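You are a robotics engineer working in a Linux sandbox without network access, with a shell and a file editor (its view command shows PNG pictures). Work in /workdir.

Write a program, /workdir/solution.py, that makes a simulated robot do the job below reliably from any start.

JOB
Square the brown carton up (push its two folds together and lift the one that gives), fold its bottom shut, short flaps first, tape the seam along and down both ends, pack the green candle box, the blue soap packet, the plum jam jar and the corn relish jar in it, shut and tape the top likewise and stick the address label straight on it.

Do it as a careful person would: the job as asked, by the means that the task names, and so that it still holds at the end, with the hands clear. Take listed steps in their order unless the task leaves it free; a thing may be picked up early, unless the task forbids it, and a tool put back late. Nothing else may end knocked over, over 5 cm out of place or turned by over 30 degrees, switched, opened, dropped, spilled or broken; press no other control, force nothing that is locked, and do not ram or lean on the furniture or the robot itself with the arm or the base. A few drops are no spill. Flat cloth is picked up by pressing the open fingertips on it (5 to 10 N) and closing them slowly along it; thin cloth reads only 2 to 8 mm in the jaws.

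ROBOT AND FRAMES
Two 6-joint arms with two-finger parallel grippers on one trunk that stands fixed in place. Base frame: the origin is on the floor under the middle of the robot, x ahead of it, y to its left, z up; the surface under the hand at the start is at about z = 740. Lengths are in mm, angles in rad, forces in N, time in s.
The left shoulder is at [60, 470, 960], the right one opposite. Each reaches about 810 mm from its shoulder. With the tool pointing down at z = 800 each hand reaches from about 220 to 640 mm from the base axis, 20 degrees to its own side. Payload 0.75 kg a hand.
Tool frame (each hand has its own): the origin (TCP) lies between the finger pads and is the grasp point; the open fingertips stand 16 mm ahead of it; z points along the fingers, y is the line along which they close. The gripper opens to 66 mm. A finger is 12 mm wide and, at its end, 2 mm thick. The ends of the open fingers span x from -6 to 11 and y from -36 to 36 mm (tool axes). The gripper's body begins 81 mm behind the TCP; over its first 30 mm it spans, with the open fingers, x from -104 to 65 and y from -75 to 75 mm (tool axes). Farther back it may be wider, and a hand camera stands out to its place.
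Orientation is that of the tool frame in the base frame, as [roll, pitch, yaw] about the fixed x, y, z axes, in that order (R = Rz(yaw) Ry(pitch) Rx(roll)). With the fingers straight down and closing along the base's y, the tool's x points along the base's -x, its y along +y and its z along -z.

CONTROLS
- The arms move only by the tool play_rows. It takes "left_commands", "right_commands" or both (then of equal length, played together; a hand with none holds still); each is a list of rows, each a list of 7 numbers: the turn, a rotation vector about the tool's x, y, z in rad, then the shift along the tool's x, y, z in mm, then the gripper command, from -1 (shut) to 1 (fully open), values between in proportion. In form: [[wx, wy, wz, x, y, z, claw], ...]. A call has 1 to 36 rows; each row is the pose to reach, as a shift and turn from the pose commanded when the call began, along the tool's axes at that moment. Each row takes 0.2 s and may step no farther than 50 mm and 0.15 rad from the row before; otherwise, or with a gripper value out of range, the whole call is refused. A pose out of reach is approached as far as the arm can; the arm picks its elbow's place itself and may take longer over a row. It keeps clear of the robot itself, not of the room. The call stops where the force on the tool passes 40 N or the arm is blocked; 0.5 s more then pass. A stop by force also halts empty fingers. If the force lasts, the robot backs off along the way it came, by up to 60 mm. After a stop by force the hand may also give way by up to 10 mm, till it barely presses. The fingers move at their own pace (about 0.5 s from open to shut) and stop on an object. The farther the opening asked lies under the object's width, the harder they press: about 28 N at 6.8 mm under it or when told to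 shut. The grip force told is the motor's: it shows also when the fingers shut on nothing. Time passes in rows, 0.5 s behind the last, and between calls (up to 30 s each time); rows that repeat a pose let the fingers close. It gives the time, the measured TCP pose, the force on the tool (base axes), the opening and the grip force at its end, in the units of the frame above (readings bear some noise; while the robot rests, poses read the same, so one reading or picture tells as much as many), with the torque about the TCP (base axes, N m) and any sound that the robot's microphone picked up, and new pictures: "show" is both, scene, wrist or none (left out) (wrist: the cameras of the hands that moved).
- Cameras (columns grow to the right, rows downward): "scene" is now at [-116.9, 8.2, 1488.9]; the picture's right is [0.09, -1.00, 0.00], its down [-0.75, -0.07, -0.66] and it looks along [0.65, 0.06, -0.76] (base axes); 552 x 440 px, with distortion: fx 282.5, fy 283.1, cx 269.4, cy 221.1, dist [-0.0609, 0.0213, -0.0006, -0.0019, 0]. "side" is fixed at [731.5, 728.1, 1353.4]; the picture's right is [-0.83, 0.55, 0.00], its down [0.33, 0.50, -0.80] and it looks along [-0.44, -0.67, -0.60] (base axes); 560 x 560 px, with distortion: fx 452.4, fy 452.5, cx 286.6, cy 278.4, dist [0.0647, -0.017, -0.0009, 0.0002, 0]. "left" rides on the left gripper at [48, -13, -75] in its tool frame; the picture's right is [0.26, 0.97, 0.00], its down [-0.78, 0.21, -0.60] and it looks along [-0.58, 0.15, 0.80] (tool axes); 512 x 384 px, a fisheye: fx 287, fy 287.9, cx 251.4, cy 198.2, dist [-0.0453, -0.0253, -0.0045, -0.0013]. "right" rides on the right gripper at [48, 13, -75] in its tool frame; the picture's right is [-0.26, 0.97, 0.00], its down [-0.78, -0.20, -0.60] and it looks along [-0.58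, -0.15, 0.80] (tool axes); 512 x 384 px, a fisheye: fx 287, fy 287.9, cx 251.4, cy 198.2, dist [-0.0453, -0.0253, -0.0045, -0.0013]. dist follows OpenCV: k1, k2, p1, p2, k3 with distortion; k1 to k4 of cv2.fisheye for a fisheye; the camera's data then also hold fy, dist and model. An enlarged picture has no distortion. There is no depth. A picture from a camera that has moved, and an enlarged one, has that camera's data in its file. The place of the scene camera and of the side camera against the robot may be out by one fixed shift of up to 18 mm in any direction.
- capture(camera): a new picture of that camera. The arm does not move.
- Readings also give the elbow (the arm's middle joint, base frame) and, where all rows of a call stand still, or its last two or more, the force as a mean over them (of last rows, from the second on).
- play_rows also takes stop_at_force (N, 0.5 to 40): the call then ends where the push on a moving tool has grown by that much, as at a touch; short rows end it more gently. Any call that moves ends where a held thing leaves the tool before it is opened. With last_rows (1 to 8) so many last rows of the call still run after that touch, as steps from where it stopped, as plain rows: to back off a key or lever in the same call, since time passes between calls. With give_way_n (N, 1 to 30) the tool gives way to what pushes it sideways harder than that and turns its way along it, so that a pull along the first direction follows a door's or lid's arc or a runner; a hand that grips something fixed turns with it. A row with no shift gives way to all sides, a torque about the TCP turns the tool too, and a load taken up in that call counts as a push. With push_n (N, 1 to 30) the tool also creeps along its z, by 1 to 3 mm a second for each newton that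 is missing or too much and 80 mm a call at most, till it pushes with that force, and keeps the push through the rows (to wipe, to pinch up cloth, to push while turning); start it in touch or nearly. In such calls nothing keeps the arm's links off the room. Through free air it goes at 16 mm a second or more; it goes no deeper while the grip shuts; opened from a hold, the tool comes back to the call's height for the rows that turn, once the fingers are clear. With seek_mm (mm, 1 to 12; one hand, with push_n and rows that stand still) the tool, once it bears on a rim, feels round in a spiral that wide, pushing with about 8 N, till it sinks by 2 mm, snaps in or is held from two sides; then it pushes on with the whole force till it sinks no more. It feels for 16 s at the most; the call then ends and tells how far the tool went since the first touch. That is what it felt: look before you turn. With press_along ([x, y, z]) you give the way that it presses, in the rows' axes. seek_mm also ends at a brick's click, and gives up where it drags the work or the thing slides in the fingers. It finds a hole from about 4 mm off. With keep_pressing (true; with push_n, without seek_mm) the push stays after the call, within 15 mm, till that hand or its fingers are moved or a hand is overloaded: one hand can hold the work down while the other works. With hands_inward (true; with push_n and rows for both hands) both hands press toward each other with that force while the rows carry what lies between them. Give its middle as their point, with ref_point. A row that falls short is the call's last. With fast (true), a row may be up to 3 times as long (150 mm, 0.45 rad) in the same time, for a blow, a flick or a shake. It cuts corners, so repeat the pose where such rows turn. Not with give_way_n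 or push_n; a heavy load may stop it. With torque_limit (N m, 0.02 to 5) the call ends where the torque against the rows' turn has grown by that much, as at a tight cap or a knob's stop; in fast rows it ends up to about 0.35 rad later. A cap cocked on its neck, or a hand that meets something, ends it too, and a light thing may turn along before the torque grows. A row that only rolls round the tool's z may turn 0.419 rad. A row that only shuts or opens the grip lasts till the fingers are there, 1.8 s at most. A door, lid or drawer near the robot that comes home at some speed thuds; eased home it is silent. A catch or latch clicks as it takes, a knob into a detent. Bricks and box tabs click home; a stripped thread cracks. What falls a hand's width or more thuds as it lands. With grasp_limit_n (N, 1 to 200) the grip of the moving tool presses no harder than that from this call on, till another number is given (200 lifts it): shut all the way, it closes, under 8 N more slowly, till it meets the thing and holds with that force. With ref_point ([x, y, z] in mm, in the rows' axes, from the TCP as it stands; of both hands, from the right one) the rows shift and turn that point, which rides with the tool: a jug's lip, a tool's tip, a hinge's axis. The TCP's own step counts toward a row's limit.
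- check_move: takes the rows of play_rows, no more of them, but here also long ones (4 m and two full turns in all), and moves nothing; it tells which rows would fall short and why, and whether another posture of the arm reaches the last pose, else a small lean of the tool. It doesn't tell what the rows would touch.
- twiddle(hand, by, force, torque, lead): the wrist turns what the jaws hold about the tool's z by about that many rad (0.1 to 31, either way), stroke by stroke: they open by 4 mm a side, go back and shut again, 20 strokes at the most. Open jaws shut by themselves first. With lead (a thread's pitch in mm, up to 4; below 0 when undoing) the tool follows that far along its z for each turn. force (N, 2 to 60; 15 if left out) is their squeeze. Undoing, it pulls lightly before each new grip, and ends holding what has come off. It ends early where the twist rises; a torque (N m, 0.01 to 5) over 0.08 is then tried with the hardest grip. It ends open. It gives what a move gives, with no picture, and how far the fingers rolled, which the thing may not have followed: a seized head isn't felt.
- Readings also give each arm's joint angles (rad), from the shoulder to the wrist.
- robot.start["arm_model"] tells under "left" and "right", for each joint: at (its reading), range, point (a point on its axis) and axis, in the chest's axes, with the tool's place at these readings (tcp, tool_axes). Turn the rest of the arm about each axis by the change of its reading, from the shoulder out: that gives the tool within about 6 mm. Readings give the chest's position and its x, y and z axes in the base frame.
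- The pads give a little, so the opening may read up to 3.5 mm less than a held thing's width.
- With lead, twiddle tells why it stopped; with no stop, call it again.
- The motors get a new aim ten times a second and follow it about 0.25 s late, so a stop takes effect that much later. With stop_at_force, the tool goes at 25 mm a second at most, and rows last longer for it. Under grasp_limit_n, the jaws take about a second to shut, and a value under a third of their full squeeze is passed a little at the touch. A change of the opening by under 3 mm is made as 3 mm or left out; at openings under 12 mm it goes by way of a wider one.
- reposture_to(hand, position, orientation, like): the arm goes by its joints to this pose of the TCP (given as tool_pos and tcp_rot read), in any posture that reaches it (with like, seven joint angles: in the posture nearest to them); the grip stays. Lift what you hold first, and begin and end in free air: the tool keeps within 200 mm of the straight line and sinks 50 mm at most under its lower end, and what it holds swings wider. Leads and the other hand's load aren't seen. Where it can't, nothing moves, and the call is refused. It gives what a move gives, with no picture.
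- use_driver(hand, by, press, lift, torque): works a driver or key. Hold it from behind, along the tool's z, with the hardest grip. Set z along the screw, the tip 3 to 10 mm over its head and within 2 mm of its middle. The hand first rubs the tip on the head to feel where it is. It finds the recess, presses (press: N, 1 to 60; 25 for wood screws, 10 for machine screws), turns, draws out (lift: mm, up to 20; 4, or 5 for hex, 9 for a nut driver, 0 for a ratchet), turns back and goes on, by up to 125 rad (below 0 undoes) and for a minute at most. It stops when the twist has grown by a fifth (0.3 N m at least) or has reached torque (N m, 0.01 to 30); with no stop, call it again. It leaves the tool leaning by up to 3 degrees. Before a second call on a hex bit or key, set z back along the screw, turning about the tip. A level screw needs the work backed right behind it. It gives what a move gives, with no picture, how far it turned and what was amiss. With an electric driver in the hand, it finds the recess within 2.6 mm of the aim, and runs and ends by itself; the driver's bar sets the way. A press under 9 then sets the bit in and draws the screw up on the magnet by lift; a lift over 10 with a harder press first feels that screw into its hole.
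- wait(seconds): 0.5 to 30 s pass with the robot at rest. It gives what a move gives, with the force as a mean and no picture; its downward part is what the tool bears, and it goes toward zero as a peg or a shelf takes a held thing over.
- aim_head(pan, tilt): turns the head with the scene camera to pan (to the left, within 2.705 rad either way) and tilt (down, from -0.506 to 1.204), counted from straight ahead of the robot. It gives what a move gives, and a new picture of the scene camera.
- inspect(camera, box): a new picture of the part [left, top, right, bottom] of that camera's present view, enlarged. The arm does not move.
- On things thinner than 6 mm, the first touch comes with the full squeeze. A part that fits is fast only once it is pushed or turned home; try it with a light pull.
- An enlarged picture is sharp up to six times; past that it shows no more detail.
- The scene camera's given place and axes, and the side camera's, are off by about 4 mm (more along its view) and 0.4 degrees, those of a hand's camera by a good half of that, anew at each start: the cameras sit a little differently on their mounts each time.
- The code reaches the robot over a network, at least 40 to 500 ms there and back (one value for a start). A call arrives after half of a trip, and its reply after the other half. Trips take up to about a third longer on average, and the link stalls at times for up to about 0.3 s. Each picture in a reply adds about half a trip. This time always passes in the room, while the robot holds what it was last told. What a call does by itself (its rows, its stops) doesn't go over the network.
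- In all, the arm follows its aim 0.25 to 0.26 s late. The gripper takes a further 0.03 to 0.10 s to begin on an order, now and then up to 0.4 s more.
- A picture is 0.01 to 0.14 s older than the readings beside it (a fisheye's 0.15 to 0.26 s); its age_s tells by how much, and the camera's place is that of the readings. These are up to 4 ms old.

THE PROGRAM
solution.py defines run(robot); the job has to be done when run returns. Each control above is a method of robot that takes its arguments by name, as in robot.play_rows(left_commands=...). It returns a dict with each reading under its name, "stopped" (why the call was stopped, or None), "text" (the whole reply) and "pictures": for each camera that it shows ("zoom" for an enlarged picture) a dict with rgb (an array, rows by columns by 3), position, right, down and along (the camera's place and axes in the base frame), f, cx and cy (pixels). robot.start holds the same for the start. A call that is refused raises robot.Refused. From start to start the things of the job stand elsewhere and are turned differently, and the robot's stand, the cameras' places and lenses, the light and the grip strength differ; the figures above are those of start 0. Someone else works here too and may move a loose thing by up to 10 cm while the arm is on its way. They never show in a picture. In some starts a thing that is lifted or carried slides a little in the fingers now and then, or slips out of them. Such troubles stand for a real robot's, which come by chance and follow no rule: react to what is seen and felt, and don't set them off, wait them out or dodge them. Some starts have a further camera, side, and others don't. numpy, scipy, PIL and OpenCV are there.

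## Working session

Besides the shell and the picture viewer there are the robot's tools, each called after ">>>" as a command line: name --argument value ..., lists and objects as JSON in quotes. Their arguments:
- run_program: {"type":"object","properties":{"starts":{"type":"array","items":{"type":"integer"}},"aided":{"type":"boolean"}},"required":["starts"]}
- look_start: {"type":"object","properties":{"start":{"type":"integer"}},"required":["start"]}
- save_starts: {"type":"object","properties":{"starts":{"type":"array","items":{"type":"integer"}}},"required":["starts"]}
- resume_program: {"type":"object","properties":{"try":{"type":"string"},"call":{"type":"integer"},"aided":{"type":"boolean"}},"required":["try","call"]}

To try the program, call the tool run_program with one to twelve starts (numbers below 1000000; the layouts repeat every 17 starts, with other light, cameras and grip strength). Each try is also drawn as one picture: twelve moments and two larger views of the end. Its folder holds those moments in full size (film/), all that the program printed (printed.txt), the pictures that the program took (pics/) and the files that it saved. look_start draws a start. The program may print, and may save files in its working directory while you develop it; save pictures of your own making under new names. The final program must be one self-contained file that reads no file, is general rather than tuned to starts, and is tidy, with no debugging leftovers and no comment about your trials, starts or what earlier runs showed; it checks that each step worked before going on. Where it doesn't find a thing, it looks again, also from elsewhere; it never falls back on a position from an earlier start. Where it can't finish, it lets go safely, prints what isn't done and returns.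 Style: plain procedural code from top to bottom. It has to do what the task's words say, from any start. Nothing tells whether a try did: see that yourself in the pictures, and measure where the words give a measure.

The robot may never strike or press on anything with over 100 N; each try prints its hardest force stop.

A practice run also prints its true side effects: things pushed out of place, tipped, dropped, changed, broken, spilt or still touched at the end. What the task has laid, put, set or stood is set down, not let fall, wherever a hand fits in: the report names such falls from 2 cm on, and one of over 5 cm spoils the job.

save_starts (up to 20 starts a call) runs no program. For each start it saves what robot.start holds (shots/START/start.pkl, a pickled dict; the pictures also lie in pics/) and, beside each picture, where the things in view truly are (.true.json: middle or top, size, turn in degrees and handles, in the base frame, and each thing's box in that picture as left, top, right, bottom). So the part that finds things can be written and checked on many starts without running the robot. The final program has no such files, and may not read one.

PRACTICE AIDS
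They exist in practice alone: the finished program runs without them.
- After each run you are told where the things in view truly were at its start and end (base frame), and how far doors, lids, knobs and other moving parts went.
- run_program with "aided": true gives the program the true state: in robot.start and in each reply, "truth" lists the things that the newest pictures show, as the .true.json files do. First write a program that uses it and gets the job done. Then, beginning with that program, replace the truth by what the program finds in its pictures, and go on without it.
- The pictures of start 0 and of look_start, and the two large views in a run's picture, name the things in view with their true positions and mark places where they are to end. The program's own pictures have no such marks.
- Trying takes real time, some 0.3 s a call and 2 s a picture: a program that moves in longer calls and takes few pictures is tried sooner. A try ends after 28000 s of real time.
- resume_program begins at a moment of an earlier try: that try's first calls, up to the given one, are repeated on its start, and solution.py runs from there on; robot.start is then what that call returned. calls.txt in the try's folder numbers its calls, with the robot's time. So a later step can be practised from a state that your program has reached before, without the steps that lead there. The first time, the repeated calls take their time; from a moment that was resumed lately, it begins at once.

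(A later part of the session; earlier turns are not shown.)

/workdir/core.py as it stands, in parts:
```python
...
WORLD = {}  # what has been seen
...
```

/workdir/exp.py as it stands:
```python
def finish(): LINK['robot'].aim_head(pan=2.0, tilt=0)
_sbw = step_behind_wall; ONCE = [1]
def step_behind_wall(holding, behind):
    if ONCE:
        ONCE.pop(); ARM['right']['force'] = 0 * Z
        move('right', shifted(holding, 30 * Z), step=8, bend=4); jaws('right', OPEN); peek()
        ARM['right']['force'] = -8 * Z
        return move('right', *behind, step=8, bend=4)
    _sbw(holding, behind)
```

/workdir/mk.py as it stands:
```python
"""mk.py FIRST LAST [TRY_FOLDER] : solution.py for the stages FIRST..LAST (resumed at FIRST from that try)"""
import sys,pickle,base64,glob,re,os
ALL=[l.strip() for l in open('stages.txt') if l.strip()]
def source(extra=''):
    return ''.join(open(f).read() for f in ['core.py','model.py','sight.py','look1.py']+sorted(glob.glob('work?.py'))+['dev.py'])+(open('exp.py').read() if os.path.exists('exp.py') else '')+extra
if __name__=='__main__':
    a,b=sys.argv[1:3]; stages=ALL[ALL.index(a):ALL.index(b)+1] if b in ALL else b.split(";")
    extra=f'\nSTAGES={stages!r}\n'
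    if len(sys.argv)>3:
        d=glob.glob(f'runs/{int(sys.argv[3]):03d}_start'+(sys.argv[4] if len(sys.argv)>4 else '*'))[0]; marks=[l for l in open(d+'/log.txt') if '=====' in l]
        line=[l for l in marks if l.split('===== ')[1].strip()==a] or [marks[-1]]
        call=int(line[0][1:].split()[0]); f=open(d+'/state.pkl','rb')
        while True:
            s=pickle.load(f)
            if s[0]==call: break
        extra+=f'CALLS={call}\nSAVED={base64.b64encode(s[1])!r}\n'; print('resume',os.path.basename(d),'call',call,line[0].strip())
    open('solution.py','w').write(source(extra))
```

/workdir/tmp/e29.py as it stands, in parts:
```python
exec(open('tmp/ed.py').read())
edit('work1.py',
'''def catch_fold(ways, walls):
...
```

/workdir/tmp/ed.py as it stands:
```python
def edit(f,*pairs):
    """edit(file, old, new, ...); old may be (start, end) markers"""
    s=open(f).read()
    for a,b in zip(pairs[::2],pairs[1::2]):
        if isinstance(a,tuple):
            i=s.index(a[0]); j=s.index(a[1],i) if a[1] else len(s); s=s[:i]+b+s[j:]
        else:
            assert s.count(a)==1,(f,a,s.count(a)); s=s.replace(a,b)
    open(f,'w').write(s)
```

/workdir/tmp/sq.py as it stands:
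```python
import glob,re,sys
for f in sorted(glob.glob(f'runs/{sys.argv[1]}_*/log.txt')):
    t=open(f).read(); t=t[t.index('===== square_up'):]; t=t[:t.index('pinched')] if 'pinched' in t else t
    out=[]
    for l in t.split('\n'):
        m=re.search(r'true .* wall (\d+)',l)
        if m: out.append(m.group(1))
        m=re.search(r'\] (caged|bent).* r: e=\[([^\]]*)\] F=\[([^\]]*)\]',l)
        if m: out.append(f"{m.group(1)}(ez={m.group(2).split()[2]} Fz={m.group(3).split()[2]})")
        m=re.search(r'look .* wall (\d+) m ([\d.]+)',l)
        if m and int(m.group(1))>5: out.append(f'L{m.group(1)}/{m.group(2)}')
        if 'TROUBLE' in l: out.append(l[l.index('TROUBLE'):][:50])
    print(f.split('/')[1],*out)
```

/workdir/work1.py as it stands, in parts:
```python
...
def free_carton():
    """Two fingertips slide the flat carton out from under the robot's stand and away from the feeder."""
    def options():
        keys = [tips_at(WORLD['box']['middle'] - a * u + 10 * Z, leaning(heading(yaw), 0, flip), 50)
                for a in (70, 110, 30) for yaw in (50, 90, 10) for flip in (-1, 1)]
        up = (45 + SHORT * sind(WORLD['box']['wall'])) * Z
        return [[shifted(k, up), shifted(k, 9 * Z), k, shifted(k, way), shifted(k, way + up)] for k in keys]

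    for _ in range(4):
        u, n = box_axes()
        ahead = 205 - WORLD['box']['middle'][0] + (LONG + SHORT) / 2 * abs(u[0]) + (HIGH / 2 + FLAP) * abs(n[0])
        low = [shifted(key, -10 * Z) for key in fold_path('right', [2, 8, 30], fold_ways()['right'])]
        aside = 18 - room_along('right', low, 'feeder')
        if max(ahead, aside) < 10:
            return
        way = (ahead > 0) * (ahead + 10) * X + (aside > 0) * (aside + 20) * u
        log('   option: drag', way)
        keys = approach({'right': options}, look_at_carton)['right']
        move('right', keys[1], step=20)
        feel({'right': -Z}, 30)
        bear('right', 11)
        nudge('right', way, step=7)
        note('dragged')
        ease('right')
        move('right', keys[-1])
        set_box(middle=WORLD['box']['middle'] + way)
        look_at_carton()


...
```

```bash
cd /workdir; python3 tmp/sq.py 143; for s in 140 128 203 198; do echo == $s; awk '/did not open/{f=1} f' runs/143_start$s/log.txt | grep "caught\|arc\|true\|drag\|look \|touch\|squeez\|lifted" | head -16 | cut -c1-150; done
```

```text
143_start128 30 34 bent(ez=-27.6 Fz=0.) 34 bent(ez=-27.5 Fz=2.) 25 L26/0.93 TROUBLE the carton did not open open_carton:1445 g L26/0.93 L26/0.92 30 90 94 caged(ez=4.9 Fz=14.) 96 bent(ez=2.2 Fz=12.) 115 bent(ez=-6.5 Fz=11.) 135 L116/0.69 L116/0.76 L128/0.82 L125/0.81 L124/0.76
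143_start140 31 31 bent(ez=-31.9 Fz=0.) 31 bent(ez=-31.4 Fz=1.) 23 L22/0.91 TROUBLE the carton did not open open_carton:1445 g L22/0.92 L22/0.93 31 90 93 caged(ez=8.2 Fz=15.) 98 bent(ez=-25. Fz=3.) 135 bent(ez=-0.3 Fz=14.) 135 L114/0.90 L114/0.86 L123/0.91 L123/0.85
143_start198 30 31 bent(ez=-39.2 Fz=1.) 29 bent(ez=-42.3 Fz=1.) 19 L20/0.94 TROUBLE the carton did not open open_carton:1445 g L20/0.94 L20/0.94 32 91 94 caged(ez=9.1 Fz=16.) 94 bent(ez=6.6 Fz=12.) 114 bent(ez=-3.6 Fz=11.) 135 L118/0.94 L118/0.95 L125/0.94 L125/0.91
143_start203 31 44 bent(ez=-33.5 Fz=0.) 31 bent(ez=-35.5 Fz=2.) 22 L22/0.94 TROUBLE the carton did not open open_carton:1445 g L22/0.94 L22/0.91 33 90 92 caged(ez=6.9 Fz=15.) 94 bent(ez=3.9 Fz=10.) 115 bent(ez=-5.7 Fz=12.) 135 L122/0.90 L122/0.88 L128/0.85 L124/0.82 L125/0.73
== 140
[137 209.6] look [400. -99.] yaw 94 wall 22 m 0.92 err [-4.  1.  0. -0.] 
[138 209.6]    option: drag [-3.7 48.7  0. ]
[140 215.8] look [400. -99.] yaw 94 wall 22 m 0.93 err [-4.  1.  0. -1.] 
[150 225.9] dragged l: e=[ 0.4  1.8 -0.9] F=[4. 1. 3.] gap=0/25N r: e=[  1.4 -10.8  -0.2] F=[ -4. -12.  20.] gap=49/0N
[152 227.7] look [396. -54.] yaw 91 wall 3 m 0.97 err [-4.  1.  0.  1.] 
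[152 227.7]    option: drag [-1.  48.1  0. ]
[154 229.3] look [396. -54.] yaw 91 wall 3 m 0.96 err [-4.  1.  0.  1.] 
[168 242.4] dragged l: e=[ 0.3  1.7 -0.9] F=[3. 1. 2.] gap=0/26N r: e=[  5.  -10.3   0.2] F=[ -5. -13.  22.] gap=49/0N
[170 243.5] look [395. -13.] yaw 91 wall 3 m 0.97 err [-5.  2.  0.  1.] 
[173 252.6] look [395. -13.] yaw 91 wall 3 m 0.97 err [-5.  2.  0.  1.] 
[187 264.4] touch -0.3 -9.8
[198 273.7] squeezed at 9.1 l: e=[0.6 0.2 0.7] F=[-1. 20.  3.] gap=0/26N r: e=[-0.5  1.4  0.7] F=[ -2. -22.   4.] gap=57/10N
[200 276.5] lifted -10.0 l: e=[0.4 0.1 0.4] F=[ 0. 13.  2.] gap=0/26N r: e=[ 4.6  3.8 11. ] F=[ -2. -14.   3.] gap=56/5N
[201 276.5]    true [403.  12.] yaw 92 wall 31 
[202 278.2] arc l: e=[-0.   0.1 -1.9] F=[ 3.  8. -3.] gap=0/25N r: e=[ 4.5  2.3 10.9] F=[ -4. -12.   9.] gap=55/4N
[203 280.3] arc l: e=[ 1.3 -0.4  1.9] F=[-3.  7.  1.] gap=0/26N r: e=[ 0.6  6.5 12.7] F=[5. 1. 4.] gap=54/1N
== 128
[159 276.3] look [ 428. -178.] yaw 80 wall 26 m 0.93 err [-2. -3.  0.  1.] tilt=1 z=740 
[163 289.2] look [ 428. -178.] yaw 80 wall 26 m 0.92 err [-3. -3. -0.  1.] tilt=1 z=740 
[173 301.6] caught l: e=[-1.2 -7.6  5. ] F=[-1.  6.  5.] gap=0/25N r: e=[0.6 6.7 2.7] F=[ 0. -3. -3.] gap=54/1N
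[174 301.6]    true [ 431. -166.] yaw 80 wall 30 
[175 303.8] arc l: e=[-0.6 -9.4  7.6] F=[ 3.  5. -0.] gap=0/24N r: e=[1.2 8.  6.6] F=[-1. -5.  1.] gap=55/3N
[176 305.6] arc l: e=[-3.6 -8.   4.9] F=[-4.  8.  2.] gap=0/25N r: e=[-1.   5.1  3. ] F=[-1. -2. -3.] gap=54/1N
[177 307.3] arc l: e=[ 0.7 -1.2  2.3] F=[1. 0. 1.] gap=0/24N r: e=[-0.3  2.6  2.6] F=[-4. -4. -1.] gap=54/0N
[180 310.1]    true [ 425. -166.] yaw 82 wall 90 
[182 312.1]    true [ 427. -161.] yaw 82 wall 94 
[184 315.3]    true [ 428. -159.] yaw 82 wall 96 
[189 325.6]    true [ 432. -132.] yaw 82 wall 115 
[192 328.5]    true [ 431. -125.] yaw 82 wall 135 
[194 331.1] look [ 421. -160.] yaw 82 wall 116 m 0.69 err [-1. -4.  0. -1.] 
[196 339.1] look [ 421. -160.] yaw 82 wall 116 m 0.76 err [-1. -3.  0. -0.] 
[201 344.7] look [ 418. -175.] yaw 82 wall 128 m 0.82 err [-4. -3. -0. -1.] 
[203 346.7] look [ 419. -179.] yaw 82 wall 125 m 0.81 err [-2. -3.  0. -0.] 
== 203
[126 213.9] look [367.   1.] yaw 102 wall 22 m 0.94 err [-3. -3. -0. -0.] 
[127 213.9]    option: drag [13.  47.9  0. ]
[129 222.3] look [367.   1.] yaw 102 wall 22 m 0.91 err [-2. -3. -0. -0.] 
[141 236.3] dragged l: e=[-0.8  1.4  0.8] F=[3. 1. 3.] gap=0/25N r: e=[-0.8 -6.3 -0.6] F=[ -8. -16.  25.] gap=50/0N
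[143 238.2] look [378.  46.] yaw 103 wall 2 m 0.94 err [-3. -3. -0. -0.] 
[143 238.2]    option: drag [ 4.1 49.1  0. ]
[145 246.6] look [378.  47.] yaw 103 wall 2 m 0.94 err [-2. -3. -0. -0.] 
[155 258.1] dragged l: e=[-0.8  1.4  0.8] F=[3. 1. 3.] gap=0/25N r: e=[ 1.6 -7.9 -0.2] F=[ -5. -15.  20.] gap=50/0N
[157 259.4] look [383.  88.] yaw 102 wall 2 m 0.91 err [-2. -3. -0.  0.] 
[193 321.0] look [383.  88.] yaw 102 wall 2 m 0.91 err [-2. -3. -0.  0.] 
[206 334.0] touch 0.5 -9.2
[220 347.9] squeezed at 8.3 l: e=[ 2.8 -1.5  0.8] F=[-4. 21.  0.] gap=0/25N r: e=[-0.6  1.6 -0.1] F=[  3. -22.   0.] gap=57/10N
[222 351.2] lifted -10.3 l: e=[ 2.4 -1.1  0.7] F=[-2. 14.  2.] gap=0/26N r: e=[ 2.   6.1 12.1] F=[  1. -12.   2.] gap=55/5N
[223 351.2]    true [386. 123.] yaw 102 wall 33 
[224 353.4] arc l: e=[ 1.1 -0.8 -0.8] F=[ 2.  5. -5.] gap=0/26N r: e=[ 1.1  5.9 10.4] F=[ -2. -13.   5.] gap=55/2N
[225 355.7] arc l: e=[ 3.1 -2.1  2.1] F=[-3.  6.  0.] gap=0/26N r: e=[-1.2  3.8  9.3] F=[7. 6. 4.] gap=54/0N
== 198
[147 242.6] look [385. -41.] yaw 98 wall 20 m 0.94 err [-6.  3. -0. -0.] 
[148 242.6]    option: drag [-6.2 45.6  0. ]
[150 250.7] look [385. -41.] yaw 98 wall 20 m 0.94 err [-6.  3. -0.  0.] 
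[161 263.9] dragged l: e=[-0.6  1.6 -1. ] F=[4. 1. 3.] gap=0/26N r: e=[ 4.1 -7.7 -0.4] F=[ -4. -11.  20.] gap=49/0N
[163 265.7] look [382.   1.] yaw 93 wall 3 m 0.98 err [-5.  3. -0.  0.] 
[163 265.7]    option: drag [-2.7 57.4  0. ]
[165 267.6] look [382.   1.] yaw 93 wall 3 m 0.97 err [-5.  3. -0.  0.] 
[177 282.0] dragged l: e=[-0.6  1.6 -1. ] F=[3. 1. 3.] gap=0/26N r: e=[ 7.  -6.6  0.3] F=[ -4. -11.  20.] gap=50/0N
[179 283.3] look [384.  53.] yaw 92 wall 3 m 0.97 err [-5.  2. -0.  1.] 
[182 293.2] look [384.  53.] yaw 92 wall 3 m 0.97 err [-5.  2. -0.  1.] 
[192 304.0] touch -1.2 -6.1
[206 318.4] squeezed at 8.4 l: e=[ 0.4 -0.3  0.2] F=[-3. 25.  3.] gap=0/26N r: e=[-0.1  1.1 -0.1] F=[  0. -23.   4.] gap=57/9N
[208 321.8] lifted -8.9 l: e=[-0.  -0.6  0.5] F=[-3. 14.  0.] gap=0/26N r: e=[ 1.7  4.1 12. ] F=[  0. -13.   4.] gap=56/5N
[209 321.8]    true [391.  80.] yaw 94 wall 32 
[210 323.9] arc l: e=[-2.6 -1.7 -0.9] F=[ 2.  8. -4.] gap=0/25N r: e=[ 0.8  3.5 11.1] F=[ -3. -12.   7.] gap=55/3N
[211 326.2] arc l: e=[-0.2 -2.6  2.1] F=[-4.  7.  0.] gap=0/26N r: e=[-2.3  3.7 10.8] F=[4. 0. 3.] gap=54/1N
```

```bash
cd /workdir; export OMP_NUM_THREADS=1; cat > tmp/e29b.py <<'EOF'
exec(open('tmp/ed.py').read())
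edit('work1.py',
'''    """Two fingertips slide the flat carton out from under the robot's stand and away from the feeder."""''',
'''    """Two fingertips press the carton flat and slide it out from under the robot's stand and away from the feeder."""''',
'''        if max(ahead, aside) < 10:
            return''',
'''        if max(ahead, aside) < 10 and WORLD['box']['wall'] < 8:
            return''')
EOF
python3 tmp/e29b.py; python3 mk.py survey open_carton; grep -n "def nudge" -A6 core.py
```

```text
293:def nudge(hand, shift, opening=None, **options):
294-    move(hand, shifted(aim(hand), shift, opening), **options)
295-
296-
297-def withdraw(hand, distance, **options):
298-    nudge(hand, -distance * aim(hand)[1][:, 2], **options)
299-
```

>>> run_program --starts '[128,83]' --aided true

```text
start 128: the program ran to its end; ended at 496 s after 317 calls; force stops 0; side effects: none; picture: runs/144_start128/film.png
truly, at the start (base frame, mm): brown carton middle [466.0, -82.0, 742.0], turned -109.0 degrees; green candle box middle [473.0, 333.0, 760.0], turned -102.0 degrees; brown carton inside top [424.0, -68.0, 828.0], turned -109.0 degrees; blue soap packet middle [472.0, 110.0, 755.0], turned -12.0 degrees; plum jam jar middle [369.0, 322.0, 773.0], turned -14.0 degrees; corn relish jar middle [360.0, 135.0, 773.0], turned 38.0 degrees; address label middle [574.0, -412.0, 815.0], turned -79.0 degrees; brown carton back bottom flap middle [322.0, -213.0, 752.0], turned to 0.0 degrees (shut 90.0, open 0.0); brown carton front bottom flap middle [377.0, -52.0, 742.0], turned to 0.0 degrees (shut 90.0, open 0.0); brown carton back wall middle [411.0, -243.0, 752.0], turned to 178.0 degrees (shut 90.0, open 0.0); brown carton left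 bottom flap middle [392.0, -20.0, 749.0], turned to 0.0 degrees (shut 90.0, open 0.0); brown carton left wall middle [477.0, -49.0, 749.0], turned to 2.0 degrees (shut 90.0, open 0.0); brown carton back top flap middle [500.0, -273.0, 752.0], turned to 0.0 degrees (shut 90.0, open 0.0); brown carton front top flap middle [555.0, -112.0, 742.0], turned to 0.0 degrees (shut 90.0, open 0.0); brown carton left top flap middle [562.0, -78.0, 749.0], turned to 0.0 degrees (shut 90.0, open 0.0); red tape gun middle [631.0, 281.0, 769.0], turned -76.0 degrees
truly, at the end (base frame, mm): brown carton middle [333.0, 81.0, 876.0], turned -145.0 degrees; green candle box middle [473.0, 333.0, 760.0], turned -102.0 degrees; brown carton inside top [383.0, 10.0, 921.0], turned -145.0 degrees; blue soap packet middle [387.0, 424.0, 755.0], turned -12.0 degrees; plum jam jar middle [369.0, 322.0, 773.0], turned -14.0 degrees; corn relish jar middle [510.0, 224.0, 773.0], turned 38.0 degrees; address label middle [574.0, -411.0, 815.0], turned -80.0 degrees; brown carton back bottom flap middle [422.0, -69.0, 970.0], turned to -1.3 degrees (shut 90.0, open 0.0); brown carton right bottom flap middle [278.0, -63.0, 966.0], turned to 0.4 degrees (shut 90.0, open 0.0); brown carton back wall middle [422.0, -68.0, 876.0], turned to 94.7 degrees (shut 90.0, open 0.0); brown carton front bottom flap middle [333.0, 81.0, 970.0], turned to 0.6 degrees (shut 90.0, open 0.0); brown carton left bottom flap middle [476.0, 76.0, 966.0], turned to 1.3 degrees (shut 90.0, open 0.0); brown carton right wall middle [278.0, -64.0, 876.0], turned to 85.3 degrees (shut 90.0, open 0.0); brown carton left wall middle [477.0, 77.0, 876.0], turned to 85.3 degrees (shut 90.0, open 0.0); brown carton back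 top flap middle [422.0, -68.0, 783.0], turned to 0.5 degrees (shut 90.0, open 0.0); brown carton right top flap middle [277.0, -64.0, 787.0], turned to -0.9 degrees (shut 90.0, open 0.0)
truly, parts that move: brown carton back bottom flap turns from 90 (shut) to 0 (open) degrees: 0 at the start, -13.4 to 0 on the way, -1.3 at the end; brown carton front bottom flap turns from 90 (shut) to 0 (open) degrees: 0 at the start, 0 to 0.8 on the way, 0.6 at the end; brown carton back wall turns from 90 (shut) to 0 (open) degrees: 178 at the start, 45 to 178 on the way, 94.7 at the end; brown carton left bottom flap turns from 90 (shut) to 0 (open) degrees: 0 at the start, -0.7 to 3.7 on the way, 1.3 at the end; brown carton left wall turns from 90 (shut) to 0 (open) degrees: 2 at the start, 2 to 135 on the way, 85.3 at the end; brown carton back top flap turns from 90 (shut) to 0 (open) degrees: 0 at the start, -1.3 to 5.2 on the way, 0.5 at the end; brown carton front top flap turns from 90 (shut) to 0 (open) degrees: 0 at the start, 0 to 1.3 on the way, 0.6 at the end; brown carton left top flap turns from 90 (shut) to 0 (open) degrees: 0 at the start, -0.3 to 0 on the way, -0.1 at the end
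open_carton: the carton did not open
done 492.4

start 83: the program ran to its end; ended at 403 s after 284 calls; force stops 0; side effects: none; picture: runs/144_start83/film.png
truly, at the start (base frame, mm): brown carton middle [345.0, 48.0, 742.0], turned -75.0 degrees; green candle box middle [300.0, 455.0, 760.0], turned -8.0 degrees; brown carton inside top [302.0, 36.0, 828.0], turned -75.0 degrees; blue soap packet middle [450.0, 298.0, 755.0], turned -113.0 degrees; plum jam jar middle [313.0, 335.0, 773.0], turned -75.0 degrees; corn relish jar middle [274.0, 252.0, 773.0], turned -113.0 degrees; address label middle [401.0, -343.0, 815.0], turned -126.0 degrees; brown carton back wall middle [389.0, -116.0, 752.0], turned to 178.0 degrees (shut 90.0, open 0.0); brown carton left wall middle [336.0, 81.0, 749.0], turned to 2.0 degrees (shut 90.0, open 0.0); brown carton front bottom flap middle [254.0, 23.0, 742.0], turned to 0.0 degrees (shut 90.0, open 0.0); brown carton back bottom flap middle [299.0, -141.0, 752.0], turned to 0.0 degrees (shut 90.0, open 0.0); brown carton left bottom flap middle [249.0, 58.0, 749.0], turned to 0.0 degrees (shut 90.0, open 0.0); brown carton front top flap middle [435.0, 72.0, 742.0], turned to 0.0 degrees (shut 90.0, open 0.0); brown carton back top flap middle [480.0, -92.0, 752.0], turned to 0.0 degrees (shut 90.0, open 0.0); brown carton left top flap middle [422.0, 105.0, 749.0], turned to 0.0 degrees (shut 90.0, open 0.0); brown carton right top flap middle [485.0, -127.0, 745.0], turned to -0.0 degrees (shut 90.0, open 0.0)
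truly, at the end (base frame, mm): brown carton middle [295.0, 67.0, 876.0], turned -145.0 degrees; green candle box middle [300.0, 455.0, 760.0], turned -8.0 degrees; brown carton inside top [344.0, -4.0, 921.0], turned -145.0 degrees; blue soap packet middle [450.0, 298.0, 755.0], turned -113.0 degrees; plum jam jar middle [408.0, 411.0, 773.0], turned -75.0 degrees; corn relish jar middle [274.0, 252.0, 773.0], turned -113.0 degrees; address label middle [401.0, -343.0, 815.0], turned -126.0 degrees; brown carton back bottom flap middle [393.0, -77.0, 970.0], turned to -1.2 degrees (shut 90.0, open 0.0); brown carton right bottom flap middle [243.0, -74.0, 966.0], turned to 0.3 degrees (shut 90.0, open 0.0); brown carton back wall middle [392.0, -76.0, 876.0], turned to 90.6 degrees (shut 90.0, open 0.0); brown carton right wall middle [243.0, -74.0, 876.0], turned to 89.4 degrees (shut 90.0, open 0.0); brown carton front bottom flap middle [295.0, 67.0, 970.0], turned to 0.3 degrees (shut 90.0, open 0.0); brown carton left bottom flap middle [444.0, 65.0, 966.0], turned to 0.0 degrees (shut 90.0, open 0.0); brown carton back top flap middle [393.0, -77.0, 783.0], turned to -1.0 degrees (shut 90.0, open 0.0); brown carton left wall middle [444.0, 65.0, 876.0], turned to 89.4 degrees (shut 90.0, open 0.0); brown carton right top flap middle [243.0, -74.0, 787.0], turned to -0.3 degrees (shut 90.0, open 0.0)
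truly, parts that move: brown carton back wall turns from 90 (shut) to 0 (open) degrees: 178 at the start, 45 to 178 on the way, 90.6 at the end; brown carton left wall turns from 90 (shut) to 0 (open) degrees: 2 at the start, 2 to 135 on the way, 89.4 at the end; brown carton front bottom flap turns from 90 (shut) to 0 (open) degrees: 0 at the start, 0 to 0.9 on the way, 0.3 at the end; brown carton back bottom flap turns from 90 (shut) to 0 (open) degrees: 0 at the start, -14 to 0.1 on the way, -1.2 at the end; brown carton left bottom flap turns from 90 (shut) to 0 (open) degrees: 0 at the start, 0 to 0 on the way, 0 at the end; brown carton front top flap turns from 90 (shut) to 0 (open) degrees: 0 at the start, 0 to 0.7 on the way, 0.3 at the end; brown carton back top flap turns from 90 (shut) to 0 (open) degrees: 0 at the start, -2.4 to 0.1 on the way, -1 at the end; brown carton left top flap turns from 90 (shut) to 0 (open) degrees: 0 at the start, 0 to 1 on the way, 1 at the end
open_carton: the carton did not open
done 399.7
```

```bash
cd /workdir; python3 tmp/sq.py 144; for s in 128 83; do echo == $s; awk '/did not open/{f=1} f' runs/144_start$s/log.txt | grep "caught\|true\|drag\|look \|touch\|lifted" | head -12 | cut -c1-150; done
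```

```text
144_start128 31 25 bent(ez=-27.4 Fz=-0.) 25 bent(ez=-28.3 Fz=2.) 24 L24/0.89 TROUBLE the carton did not open open_carton:1445 g L24/0.90 L24/0.91 24 23 24 89 92 caged(ez=8.8 Fz=15.) 94 bent(ez=7.3 Fz=10.) 114 bent(ez=-3.2 Fz=12.) 135 L117/0.80 L117/0.87 L126/0.86 L123/0.87 L123/0.82
144_start83 30 36 bent(ez=-36.5 Fz=1.) 31 bent(ez=-36.3 Fz=2.) 22 L22/0.94 TROUBLE the carton did not open open_carton:1445 g L22/0.91 L22/0.91 L22/0.32 32 92 94 caged(ez=8.4 Fz=18.) 96 bent(ez=-26. Fz=7.) 135 bent(ez=-1.8 Fz=13.) 135 L114/0.77 L113/0.69 L120/0.81 L121/0.79
== 128
[158 274.1] look [ 422. -216.] yaw 72 wall 24 m 0.90 err [-2. -3. -1.  0.] 
[159 274.1]    option: drag [-0. -0. -0.]
[161 280.0] look [ 422. -216.] yaw 72 wall 24 m 0.91 err [-2. -3. -1.  0.] 
[174 294.5] dragged l: e=[-2.6  3.3 -1.7] F=[4. 2. 3.] gap=0/24N r: e=[-0.   0.3 -0. ] F=[ 1. -1. 10.] gap=50/0N
[176 296.2] look [ 427. -211.] yaw 73 wall 2 m 0.91 err [-3. -3. -1.  0.] 
[179 306.6] look [ 428. -211.] yaw 73 wall 2 m 0.94 err [-2. -3. -1.  0.] 
[192 320.2] touch 0.8 -10.9
[206 335.9] lifted -5.3 l: e=[0.8 1.  0. ] F=[ 2. 17.  6.] gap=0/25N r: e=[ 1.  -5.2 -1.4] F=[ -5. -18.  -7.] gap=57/8N
[207 335.9]    true [ 439. -186.] yaw 76 wall 24 tilt=1 z=740 btf=5
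[210 340.7] look [ 438. -197.] yaw 76 wall 2 m 0.94 err [-1. -3. -0.  0.] 
[213 343.8] look [ 438. -197.] yaw 76 wall 2 m 0.95 err [-1. -3. -0.  0.] 
[227 358.4] touch -2.1 -10.7
== 83
[151 238.7] look [408. -75.] yaw 100 wall 22 m 0.91 err [ 5.  2. -0. -0.] 
[152 238.7]    option: drag [-5. 29.  0.]
[154 245.7] look [408. -75.] yaw 100 wall 22 m 0.91 err [ 4.  2. -0.  0.] 
[166 257.6] dragged l: e=[0.  3.6 0.3] F=[ 4. -0.  3.] gap=0/24N r: e=[  3.  -10.4  -0.2] F=[ -4. -12.  21.] gap=49/0N
[168 259.4] look [368. -36.] yaw 98 wall 22 m 0.32 err [-26.  15.  -0.  20.] 
[169 259.4] look [398. -50.] yaw 98 wall 2 m 0.95 err [ 4.  1. -0.  0.] 
[169 259.4]    option: drag [-6.3 46.4  0. ]
[171 261.6] look [398. -50.] yaw 98 wall 2 m 0.97 err [ 4.  1. -0.  0.] 
[181 271.6] dragged l: e=[-0.1  3.6  0.3] F=[4. 1. 4.] gap=0/24N r: e=[  5.8 -10.4   0. ] F=[ -3. -11.  19.] gap=49/0N
[183 272.9] look [392. -11.] yaw 97 wall 2 m 0.96 err [4. 2. 0. 0.] 
[183 272.9]    option: drag [-3.9 31.3  0. ]
[185 274.2] look [392. -11.] yaw 97 wall 2 m 0.97 err [4. 2. 0. 0.] 
```

```bash
cd /workdir; export OMP_NUM_THREADS=1; mv exp.py old/exp_sinkback.py; python3 final.py go; diff final_137.py solution.py; wc -l solution.py; (time python3 dry.py 2>&1 | grep -v option | tail -22 | cut -c1-160); cmp solution.py final_solution.py; cat dry.py | head -20
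```

```text
undefined set()
unused {'run'}
long [] lines 2522 semicolons []
differs from source: ['@@ -543 +543 @@', "-    return {'position': np.array(raw['position'], float), 'f': f, 'middle': middle, 'axes': np.c_[raw['right'], raw['down'], raw['along']], 'rgb': rg", "+    return {'position': np.array(raw['position'], float), 'f': f, 'middle': middle, 'axes': np.c_[raw['right'], raw['down'], raw['along']], 'size': n"]
1188c1188
<             keys.append(key(88, SHORT, 45, -3, 0, 44, 1))
---
>             keys.append(key(88, SHORT, 45, -3, -6, 44, 1))
1209c1209,1210
<     walls = [2, 8, 30, 60, 88, 91, 128]
---
>     walls = [2, 8, 30, 60, 88, 89, 91, 128]
>     shares = (0.8, 0.4, 0) if WORLD['box']['wall'] < 8 else (0, 0.4, 0.8)  # one that has sunk back has come its way
1212c1213
<                          for share in (0.8, 0.4, 0) for across in (0, 35, -25) if abs(across - offset) < 50],
---
>                          for share in shares for across in (0, 35, -25) if abs(across - offset) < 50],
1234c1235
<     """Two fingertips slide the flat carton out from under the robot's stand and away from the feeder."""
---
>     """Two fingertips press the carton flat and slide it out from under the robot's stand and away from the feeder."""
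1238c1239,1240
<         return [[shifted(k, 50 * Z), shifted(k, 9 * Z), k, shifted(k, way), shifted(k, way + 50 * Z)] for k in keys]
---
>         up = (45 + SHORT * sind(WORLD['box']['wall'])) * Z
>         return [[shifted(k, up), shifted(k, 9 * Z), k, shifted(k, way), shifted(k, way + up)] for k in keys]
1245c1247
<         if max(ahead, aside) < 10:
---
>         if max(ahead, aside) < 10 and WORLD['box']['wall'] < 8:
1292,1293c1294,1295
< def catch_fold(ways, walls):
<     """Take both folds of a carton that has sunk back half way."""
---
> def catch_fold(ways, walls, depth):
>     """Take both folds of a carton that has sunk back half way, the right one from that far under its edge."""
1294a1297,1299
>     u = WORLD['box']['u']
>     keys['right'] = [shifted(key, -np.interp(i, [1, 2, 9, 20], [depth + 8, depth, depth, 0]) * Z)
>                      for i, key in enumerate(keys['right'])]
1301c1306
<     return {h: k[2:] for h, k in keys.items()}
---
>     return {h: k[2:] for h, k in keys.items()} if lag('left', -u) + lag('right', u) > -18 else None
1323c1328
<         keys = lift_fold(ways, walls, height) if WORLD['box']['wall'] < 8 else catch_fold(ways, walls)
---
>         keys = (lift_fold if WORLD['box']['wall'] < 8 else catch_fold)(ways, walls, height)
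1333c1338
<     step_behind_wall(keys['right'][square], keys['right'][square + 1:square + 4])
---
>     step_behind_wall(keys['right'][square], keys['right'][square + 1:square + 3])
1421c1426
<         if WORLD['box']['wall'] < 8:
---
>         if WORLD['box']['wall'] < 50:
2522 solution.py
--- 0: 316 calls 795.0 s, cpu 9 lay_label:l(arm=-12)
--- 1: 320 calls 802.2 s, cpu 9 lay_label:l(arm=-12)
--- 2: 331 calls 842.6 s, cpu 9 lay_label:l(arm=-12)
--- 3: 330 calls 834.8 s, cpu 9 pack,'blue soap packet':l7(carton=-1) lay_label:l(arm=-12)
--- 4: 329 calls 835.8 s, cpu 9 pack,'green candle box':l8(jam=-3) pack,'blue soap packet':l7(stand=-18) lay_label:l(arm=-12)
--- 5: 336 calls 828.8 s, cpu 9 lay_label:l(arm=-12)
--- 6: 334 calls 839.8 s, cpu 10 pack,'green candle box':l8(relish=-3) lay_label:l(arm=-13)
--- 7: 310 calls 788.8 s, cpu 8 lay_label:l(arm=-12)
--- 8: 322 calls 830.2 s, cpu 10 lay_label:l(arm=-14)
--- 9: 328 calls 826.8 s, cpu 9 lay_label:l(arm=-12)
--- 10: 342 calls 847.0 s, cpu 11 open_carton:r(feeder=-17) lay_label:l(arm=-12)
--- 11: 331 calls 835.2 s, cpu 10 open_carton:r(feeder=-17) pack,'green candle box':l8(jam=-5) lay_label:l(arm=-13)
--- 12: 322 calls 801.8 s, cpu 9 lay_label:l(arm=-12)
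--- 13: 314 calls 804.6 s, cpu 9 lay_label:l(arm=-12)
--- 14: 328 calls 829.6 s, cpu 10 pack,'green candle box':l8(jam=-6) lay_label:l(arm=-12)
--- 15: 337 calls 845.8 s, cpu 10 lay_label:l(arm=-13)
--- 16: 312 calls 787.8 s, cpu 8 turn_over:r(table=-8,feeder=-7) lay_label:l(arm=-12)
"""Kinematics-only stand-in: dry.py [-v] START... (all stages)"""
import sys,pickle,json,glob,time,numpy as np
from scipy.spatial.transform import Rotation as Rot
import core as K, mk
class Fake:
    class Refused(Exception): pass
    def __init__(s,n):
        s.start=pickle.load(open(f'shots/{n}/start.pkl','rb')); T={}
        for f in glob.glob(f'shots/{n}/pics/*.true.json'):
            for t in json.load(open(f))['things']: T[t['name']]=t
        if 'red tape gun' not in T:
            c,y={4:((480,370),-82),9:((640,330),-82),13:((610,450),-82),14:((560,390),-60),16:((570,470),-82)}[n]
            T['red tape gun']={'name':'red tape gun','centre':[*c,769],'size':[307,125,58],'yaw':y}
        s.start['truth']=list(T.values()); s.r=dict(s.start); s.calls=0; s.pics=0
        s.cmd={h:(np.array(s.r[h+'_tool_pos']),Rot.from_euler('xyz',s.r[h+'_tcp_rot']).as_matrix()) for h in K.HANDS}
        s.q={h:np.delete(np.array(s.r[h+'_joint angles']),2) for h in K.HANDS}; s.qc={h:s.q[h].copy() for h in K.HANDS}
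    def out(s,dt=0.1):
        s.calls+=1; s.r=dict(s.r); s.r['time']=round(s.r['time']+dt,1); s.r['stopped']=None; s.r['text']=''; return s.r
    def play_rows(s,**kw):
        r=s.out(0)
real	1m22.323s
user	2m34.592s
sys	0m1.079s
```

```bash
cd /workdir; cp solution.py final_145.py; ls runs | sed 's/.*_start//' | sed 's/_.*//' | sort -n | uniq | tr '\n' ' '; echo; ls shots | sort -n | tr '\n' ' '
```

```text
0 1 2 3 4 5 6 7 8 9 11 17 19 20 21 22 23 25 26 27 28 33 36 38 39 41 43 44 45 46 47 48 49 50 51 52 53 54 56 57 59 60 61 62 65 66 68 72 74 75 76 78 79 80 81 83 84 85 86 87 88 89 90 91 92 94 96 101 102 103 104 105 107 109 112 116 118 119 120 121 122 123 124 125 126 127 128 129 130 131 132 133 134 135 136 137 138 139 140 141 144 153 154 155 156 157 158 159 160 161 162 163 164 165 166 167 168 169 170 171 172 173 174 175 176 177 178 179 180 181 182 183 184 185 186 187 188 189 190 191 192 194 196 198 199 200 201 202 203 204 205 206 207 208 209 210 211 212 213 214 215 216 217 218 219 220 223 224 230 231 238 239 240 245 251 252 
0 1 2 3 4 5 6 7 8 9 10 11 12 13 14 15 16 96 
```

>>> run_program --starts '[255,256,257,259,261,263,264,265,266,268,270,271]'

```text
start 255: the program ran to its end; ended at 1226 s after 609 calls; force stops 0; side effects: none; picture: runs/145_start255/film.png
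truly, at the start (base frame, mm): brown carton middle [330.0, 102.0, 742.0], turned -85.0 degrees; green candle box middle [404.0, 404.0, 760.0], turned -83.0 degrees; brown carton inside top [286.0, 98.0, 828.0], turned -85.0 degrees; blue soap packet middle [418.0, 279.0, 755.0], turned 7.0 degrees; plum jam jar middle [293.0, 464.0, 773.0], turned -162.0 degrees; corn relish jar middle [319.0, 370.0, 773.0], turned -106.0 degrees; address label middle [419.0, -360.0, 815.0], turned -74.0 degrees; brown carton back wall middle [345.0, -67.0, 752.0], turned to 178.0 degrees (shut 90.0, open 0.0); brown carton back top flap middle [439.0, -58.0, 752.0], turned to 0.0 degrees (shut 90.0, open 0.0); brown carton back bottom flap middle [252.0, -75.0, 752.0], turned to 0.0 degrees (shut 90.0, open 0.0); brown carton left wall middle [327.0, 137.0, 749.0], turned to 2.0 degrees (shut 90.0, open 0.0); brown carton front top flap middle [423.0, 111.0, 742.0], turned to 0.0 degrees (shut 90.0, open 0.0); brown carton left top flap middle [416.0, 146.0, 749.0], turned to 0.0 degrees (shut 90.0, open 0.0); brown carton front bottom flap middle [237.0, 94.0, 742.0], turned to 0.0 degrees (shut 90.0, open 0.0); brown carton left bottom flap middle [237.0, 129.0, 749.0], turned to 0.0 degrees (shut 90.0, open 0.0); red tape gun middle [596.0, 426.0, 769.0], turned -77.0 degrees
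truly, at the end (base frame, mm): brown carton middle [307.0, 86.0, 792.0], turned 43.0 degrees; green candle box middle [426.0, 6.0, 767.0], turned -135.0 degrees; brown carton inside top [366.0, 23.0, 748.0], turned 43.0 degrees; blue soap packet middle [429.0, 7.0, 802.0], turned 45.0 degrees; plum jam jar middle [397.0, 83.0, 781.0], turned 150.0 degrees; corn relish jar middle [347.0, 37.0, 777.0], turned -93.0 degrees; address label middle [398.0, -5.0, 845.0], turned -43.0 degrees; label feeder middle [444.0, -353.0, 777.0], turned -74.0 degrees
truly, parts that move: brown carton back wall turns from 90 (shut) to 0 (open) degrees: 178 at the start, 45 to 178 on the way, 91 at the end; brown carton back top flap turns from 90 (shut) to 0 (open) degrees: 0 at the start, -76.5 to 90.3 on the way, 90.2 at the end; brown carton back bottom flap turns from 90 (shut) to 0 (open) degrees: 0 at the start, -12.9 to 90.3 on the way, 90 at the end; brown carton left wall turns from 90 (shut) to 0 (open) degrees: 2 at the start, 2 to 135 on the way, 89 at the end; brown carton front top flap turns from 90 (shut) to 0 (open) degrees: 0 at the start, -85.1 to 90.3 on the way, 90.1 at the end; brown carton left top flap turns from 90 (shut) to 0 (open) degrees: 0 at the start, 0 to 160.2 on the way, 92.9 at the end; brown carton front bottom flap turns from 90 (shut) to 0 (open) degrees: 0 at the start, -0.9 to 90.4 on the way, 90 at the end; brown carton left bottom flap turns from 90 (shut) to 0 (open) degrees: 0 at the start, 0 to 171.9 on the way, 89.7 at the end
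seal: stopped in row 8 (left hand): the held thing left the tool; the commanded pose is now the measured one
The carton is packed, taped and labelled.

start 256: the program ran to its end; ended at 1153 s after 577 calls; force stops 0; side effects: none; picture: runs/145_start256/film.png
truly, at the start (base frame, mm): brown carton middle [415.0, 105.0, 742.0], turned -90.0 degrees; green candle box middle [333.0, 484.0, 760.0], turned -99.0 degrees; brown carton inside top [370.0, 105.0, 828.0], turned -90.0 degrees; blue soap packet middle [410.0, 298.0, 755.0], turned -4.0 degrees; plum jam jar middle [335.0, 375.0, 773.0], turned 77.0 degrees; corn relish jar middle [324.0, 295.0, 773.0], turned -175.0 degrees; address label middle [495.0, -300.0, 815.0], turned -90.0 degrees; brown carton back bottom flap middle [321.0, -65.0, 752.0], turned to 0.0 degrees (shut 90.0, open 0.0); brown carton front bottom flap middle [321.0, 105.0, 742.0], turned to 0.0 degrees (shut 90.0, open 0.0); brown carton left bottom flap middle [325.0, 140.0, 749.0], turned to 0.0 degrees (shut 90.0, open 0.0); brown carton right bottom flap middle [325.0, -100.0, 745.0], turned to -0.0 degrees (shut 90.0, open 0.0); brown carton back wall middle [415.0, -65.0, 752.0], turned to 178.0 degrees (shut 90.0, open 0.0); brown carton left wall middle [415.0, 140.0, 749.0], turned to 2.0 degrees (shut 90.0, open 0.0); brown carton right wall middle [415.0, -100.0, 745.0], turned to 2.0 degrees (shut 90.0, open 0.0); red tape gun middle [550.0, 406.0, 769.0], turned -82.0 degrees; brown carton back top flap middle [509.0, -65.0, 752.0], turned to 0.0 degrees (shut 90.0, open 0.0)
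truly, at the end (base frame, mm): brown carton middle [312.0, 78.0, 792.0], turned 43.0 degrees; green candle box middle [432.0, -1.0, 767.0], turned 46.0 degrees; brown carton inside top [371.0, 15.0, 748.0], turned 43.0 degrees; blue soap packet middle [432.0, -7.0, 802.0], turned 41.0 degrees; plum jam jar middle [403.0, 73.0, 781.0], turned 30.0 degrees; corn relish jar middle [356.0, 29.0, 777.0], turned -133.0 degrees; address label middle [403.0, -15.0, 845.0], turned -47.0 degrees; red tape gun middle [548.0, 410.0, 769.0], turned -80.0 degrees
truly, parts that move: brown carton back bottom flap turns from 90 (shut) to 0 (open) degrees: 0 at the start, -12.8 to 90.5 on the way, 90 at the end; brown carton front bottom flap turns from 90 (shut) to 0 (open) degrees: 0 at the start, -1.4 to 90.5 on the way, 90 at the end; brown carton left bottom flap turns from 90 (shut) to 0 (open) degrees: 0 at the start, 0 to 172 on the way, 89.7 at the end; brown carton right bottom flap turns from 90 (shut) to 0 (open) degrees: -0 at the start, -0 to 172 on the way, 89.7 at the end; brown carton back wall turns from 90 (shut) to 0 (open) degrees: 178 at the start, 45 to 178 on the way, 90.1 at the end; brown carton left wall turns from 90 (shut) to 0 (open) degrees: 2 at the start, 2 to 135 on the way, 89.9 at the end; brown carton right wall turns from 90 (shut) to 0 (open) degrees: 2 at the start, 2 to 135 on the way, 89.9 at the end; brown carton back top flap turns from 90 (shut) to 0 (open) degrees: 0 at the start, -78.5 to 90.3 on the way, 90.2 at the end
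The carton is packed, taped and labelled.

start 257: the program ran to its end; ended at 1252 s after 683 calls; force stops 0; side effects: none; picture: runs/145_start257/film.png
truly, at the start (base frame, mm): brown carton middle [426.0, 11.0, 742.0], turned -86.0 degrees; green candle box middle [463.0, 357.0, 760.0], turned -48.0 degrees; brown carton inside top [382.0, 7.0, 828.0], turned -86.0 degrees; blue soap packet middle [468.0, 209.0, 755.0], turned 14.0 degrees; plum jam jar middle [332.0, 316.0, 773.0], turned -75.0 degrees; corn relish jar middle [377.0, 233.0, 773.0], turned -95.0 degrees; address label middle [472.0, -403.0, 815.0], turned -129.0 degrees; brown carton back bottom flap middle [345.0, -166.0, 752.0], turned to 0.0 degrees (shut 90.0, open 0.0); brown carton front bottom flap middle [332.0, 4.0, 742.0], turned to 0.0 degrees (shut 90.0, open 0.0); brown carton left bottom flap middle [334.0, 39.0, 749.0], turned to 0.0 degrees (shut 90.0, open 0.0); brown carton back wall middle [439.0, -159.0, 752.0], turned to 178.0 degrees (shut 90.0, open 0.0); brown carton left wall middle [423.0, 46.0, 749.0], turned to 2.0 degrees (shut 90.0, open 0.0); brown carton back top flap middle [532.0, -152.0, 752.0], turned to 0.0 degrees (shut 90.0, open 0.0); brown carton front top flap middle [520.0, 17.0, 742.0], turned to 0.0 degrees (shut 90.0, open 0.0); brown carton left top flap middle [513.0, 52.0, 749.0], turned to 0.0 degrees (shut 90.0, open 0.0)
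truly, at the end (base frame, mm): brown carton middle [323.0, 77.0, 792.0], turned 44.0 degrees; green candle box middle [443.0, 0.0, 767.0], turned 44.0 degrees; brown carton inside top [383.0, 14.0, 748.0], turned 44.0 degrees; blue soap packet middle [444.0, -8.0, 802.0], turned -135.0 degrees; plum jam jar middle [415.0, 78.0, 781.0], turned -90.0 degrees; corn relish jar middle [365.0, 28.0, 777.0], turned -80.0 degrees; address label middle [421.0, -11.0, 845.0], turned -46.0 degrees; label feeder middle [493.0, -419.0, 777.0], turned -129.0 degrees
truly, parts that move: brown carton back bottom flap turns from 90 (shut) to 0 (open) degrees: 0 at the start, -12.9 to 90.3 on the way, 90 at the end; brown carton front bottom flap turns from 90 (shut) to 0 (open) degrees: 0 at the start, -0.9 to 90.6 on the way, 90 at the end; brown carton left bottom flap turns from 90 (shut) to 0 (open) degrees: 0 at the start, 0 to 172 on the way, 89.7 at the end; brown carton back wall turns from 90 (shut) to 0 (open) degrees: 178 at the start, 45 to 178 on the way, 89.8 at the end; brown carton left wall turns from 90 (shut) to 0 (open) degrees: 2 at the start, 2 to 135 on the way, 90.2 at the end; brown carton back top flap turns from 90 (shut) to 0 (open) degrees: 0 at the start, -78.2 to 90.3 on the way, 90.2 at the end; brown carton front top flap turns from 90 (shut) to 0 (open) degrees: 0 at the start, -85 to 90.3 on the way, 90.1 at the end; brown carton left top flap turns from 90 (shut) to 0 (open) degrees: 0 at the start, 0 to 162.8 on the way, 92.7 at the end
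seal: stopped in row 4 (left hand): the arm was blocked; the commanded pose is now the measured one
The carton is packed, taped and labelled.

start 259: the program ran to its end; ended at 1092 s after 598 calls; force stops 0; side effects: none; picture: runs/145_start259/film.png
truly, at the start (base frame, mm): brown carton middle [339.0, 39.0, 742.0], turned -77.0 degrees; green candle box middle [309.0, 364.0, 760.0], turned -99.0 degrees; brown carton inside top [296.0, 29.0, 828.0], turned -77.0 degrees; blue soap packet middle [314.0, 245.0, 755.0], turned 4.0 degrees; plum jam jar middle [228.0, 348.0, 773.0], turned 45.0 degrees; corn relish jar middle [223.0, 235.0, 773.0], turned -61.0 degrees; address label middle [408.0, -361.0, 815.0], turned -88.0 degrees; brown carton left wall middle [331.0, 73.0, 749.0], turned to 2.0 degrees (shut 90.0, open 0.0); brown carton back wall middle [378.0, -127.0, 752.0], turned to 178.0 degrees (shut 90.0, open 0.0); brown carton front top flap middle [431.0, 60.0, 742.0], turned to 0.0 degrees (shut 90.0, open 0.0); brown carton left top flap middle [419.0, 93.0, 749.0], turned to 0.0 degrees (shut 90.0, open 0.0); brown carton front bottom flap middle [248.0, 17.0, 742.0], turned to 0.0 degrees (shut 90.0, open 0.0); brown carton left bottom flap middle [244.0, 53.0, 749.0], turned to 0.0 degrees (shut 90.0, open 0.0); brown carton back top flap middle [469.0, -105.0, 752.0], turned to 0.0 degrees (shut 90.0, open 0.0); brown carton back bottom flap middle [286.0, -148.0, 752.0], turned to 0.0 degrees (shut 90.0, open 0.0); brown carton right wall middle [386.0, -161.0, 745.0], turned to 2.0 degrees (shut 90.0, open 0.0)
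truly, at the end (base frame, mm): brown carton middle [327.0, 63.0, 792.0], turned 47.0 degrees; green candle box middle [452.0, -1.0, 767.0], turned 49.0 degrees; blue soap packet middle [459.0, -11.0, 802.0], turned 47.0 degrees; plum jam jar middle [422.0, 65.0, 781.0], turned -88.0 degrees; corn relish jar middle [376.0, 14.0, 777.0], turned -15.0 degrees; address label middle [428.0, -23.0, 845.0], turned -42.0 degrees; red tape gun middle [447.0, 419.0, 769.0], turned -97.0 degrees; label feeder middle [434.0, -360.0, 777.0], turned -88.0 degrees
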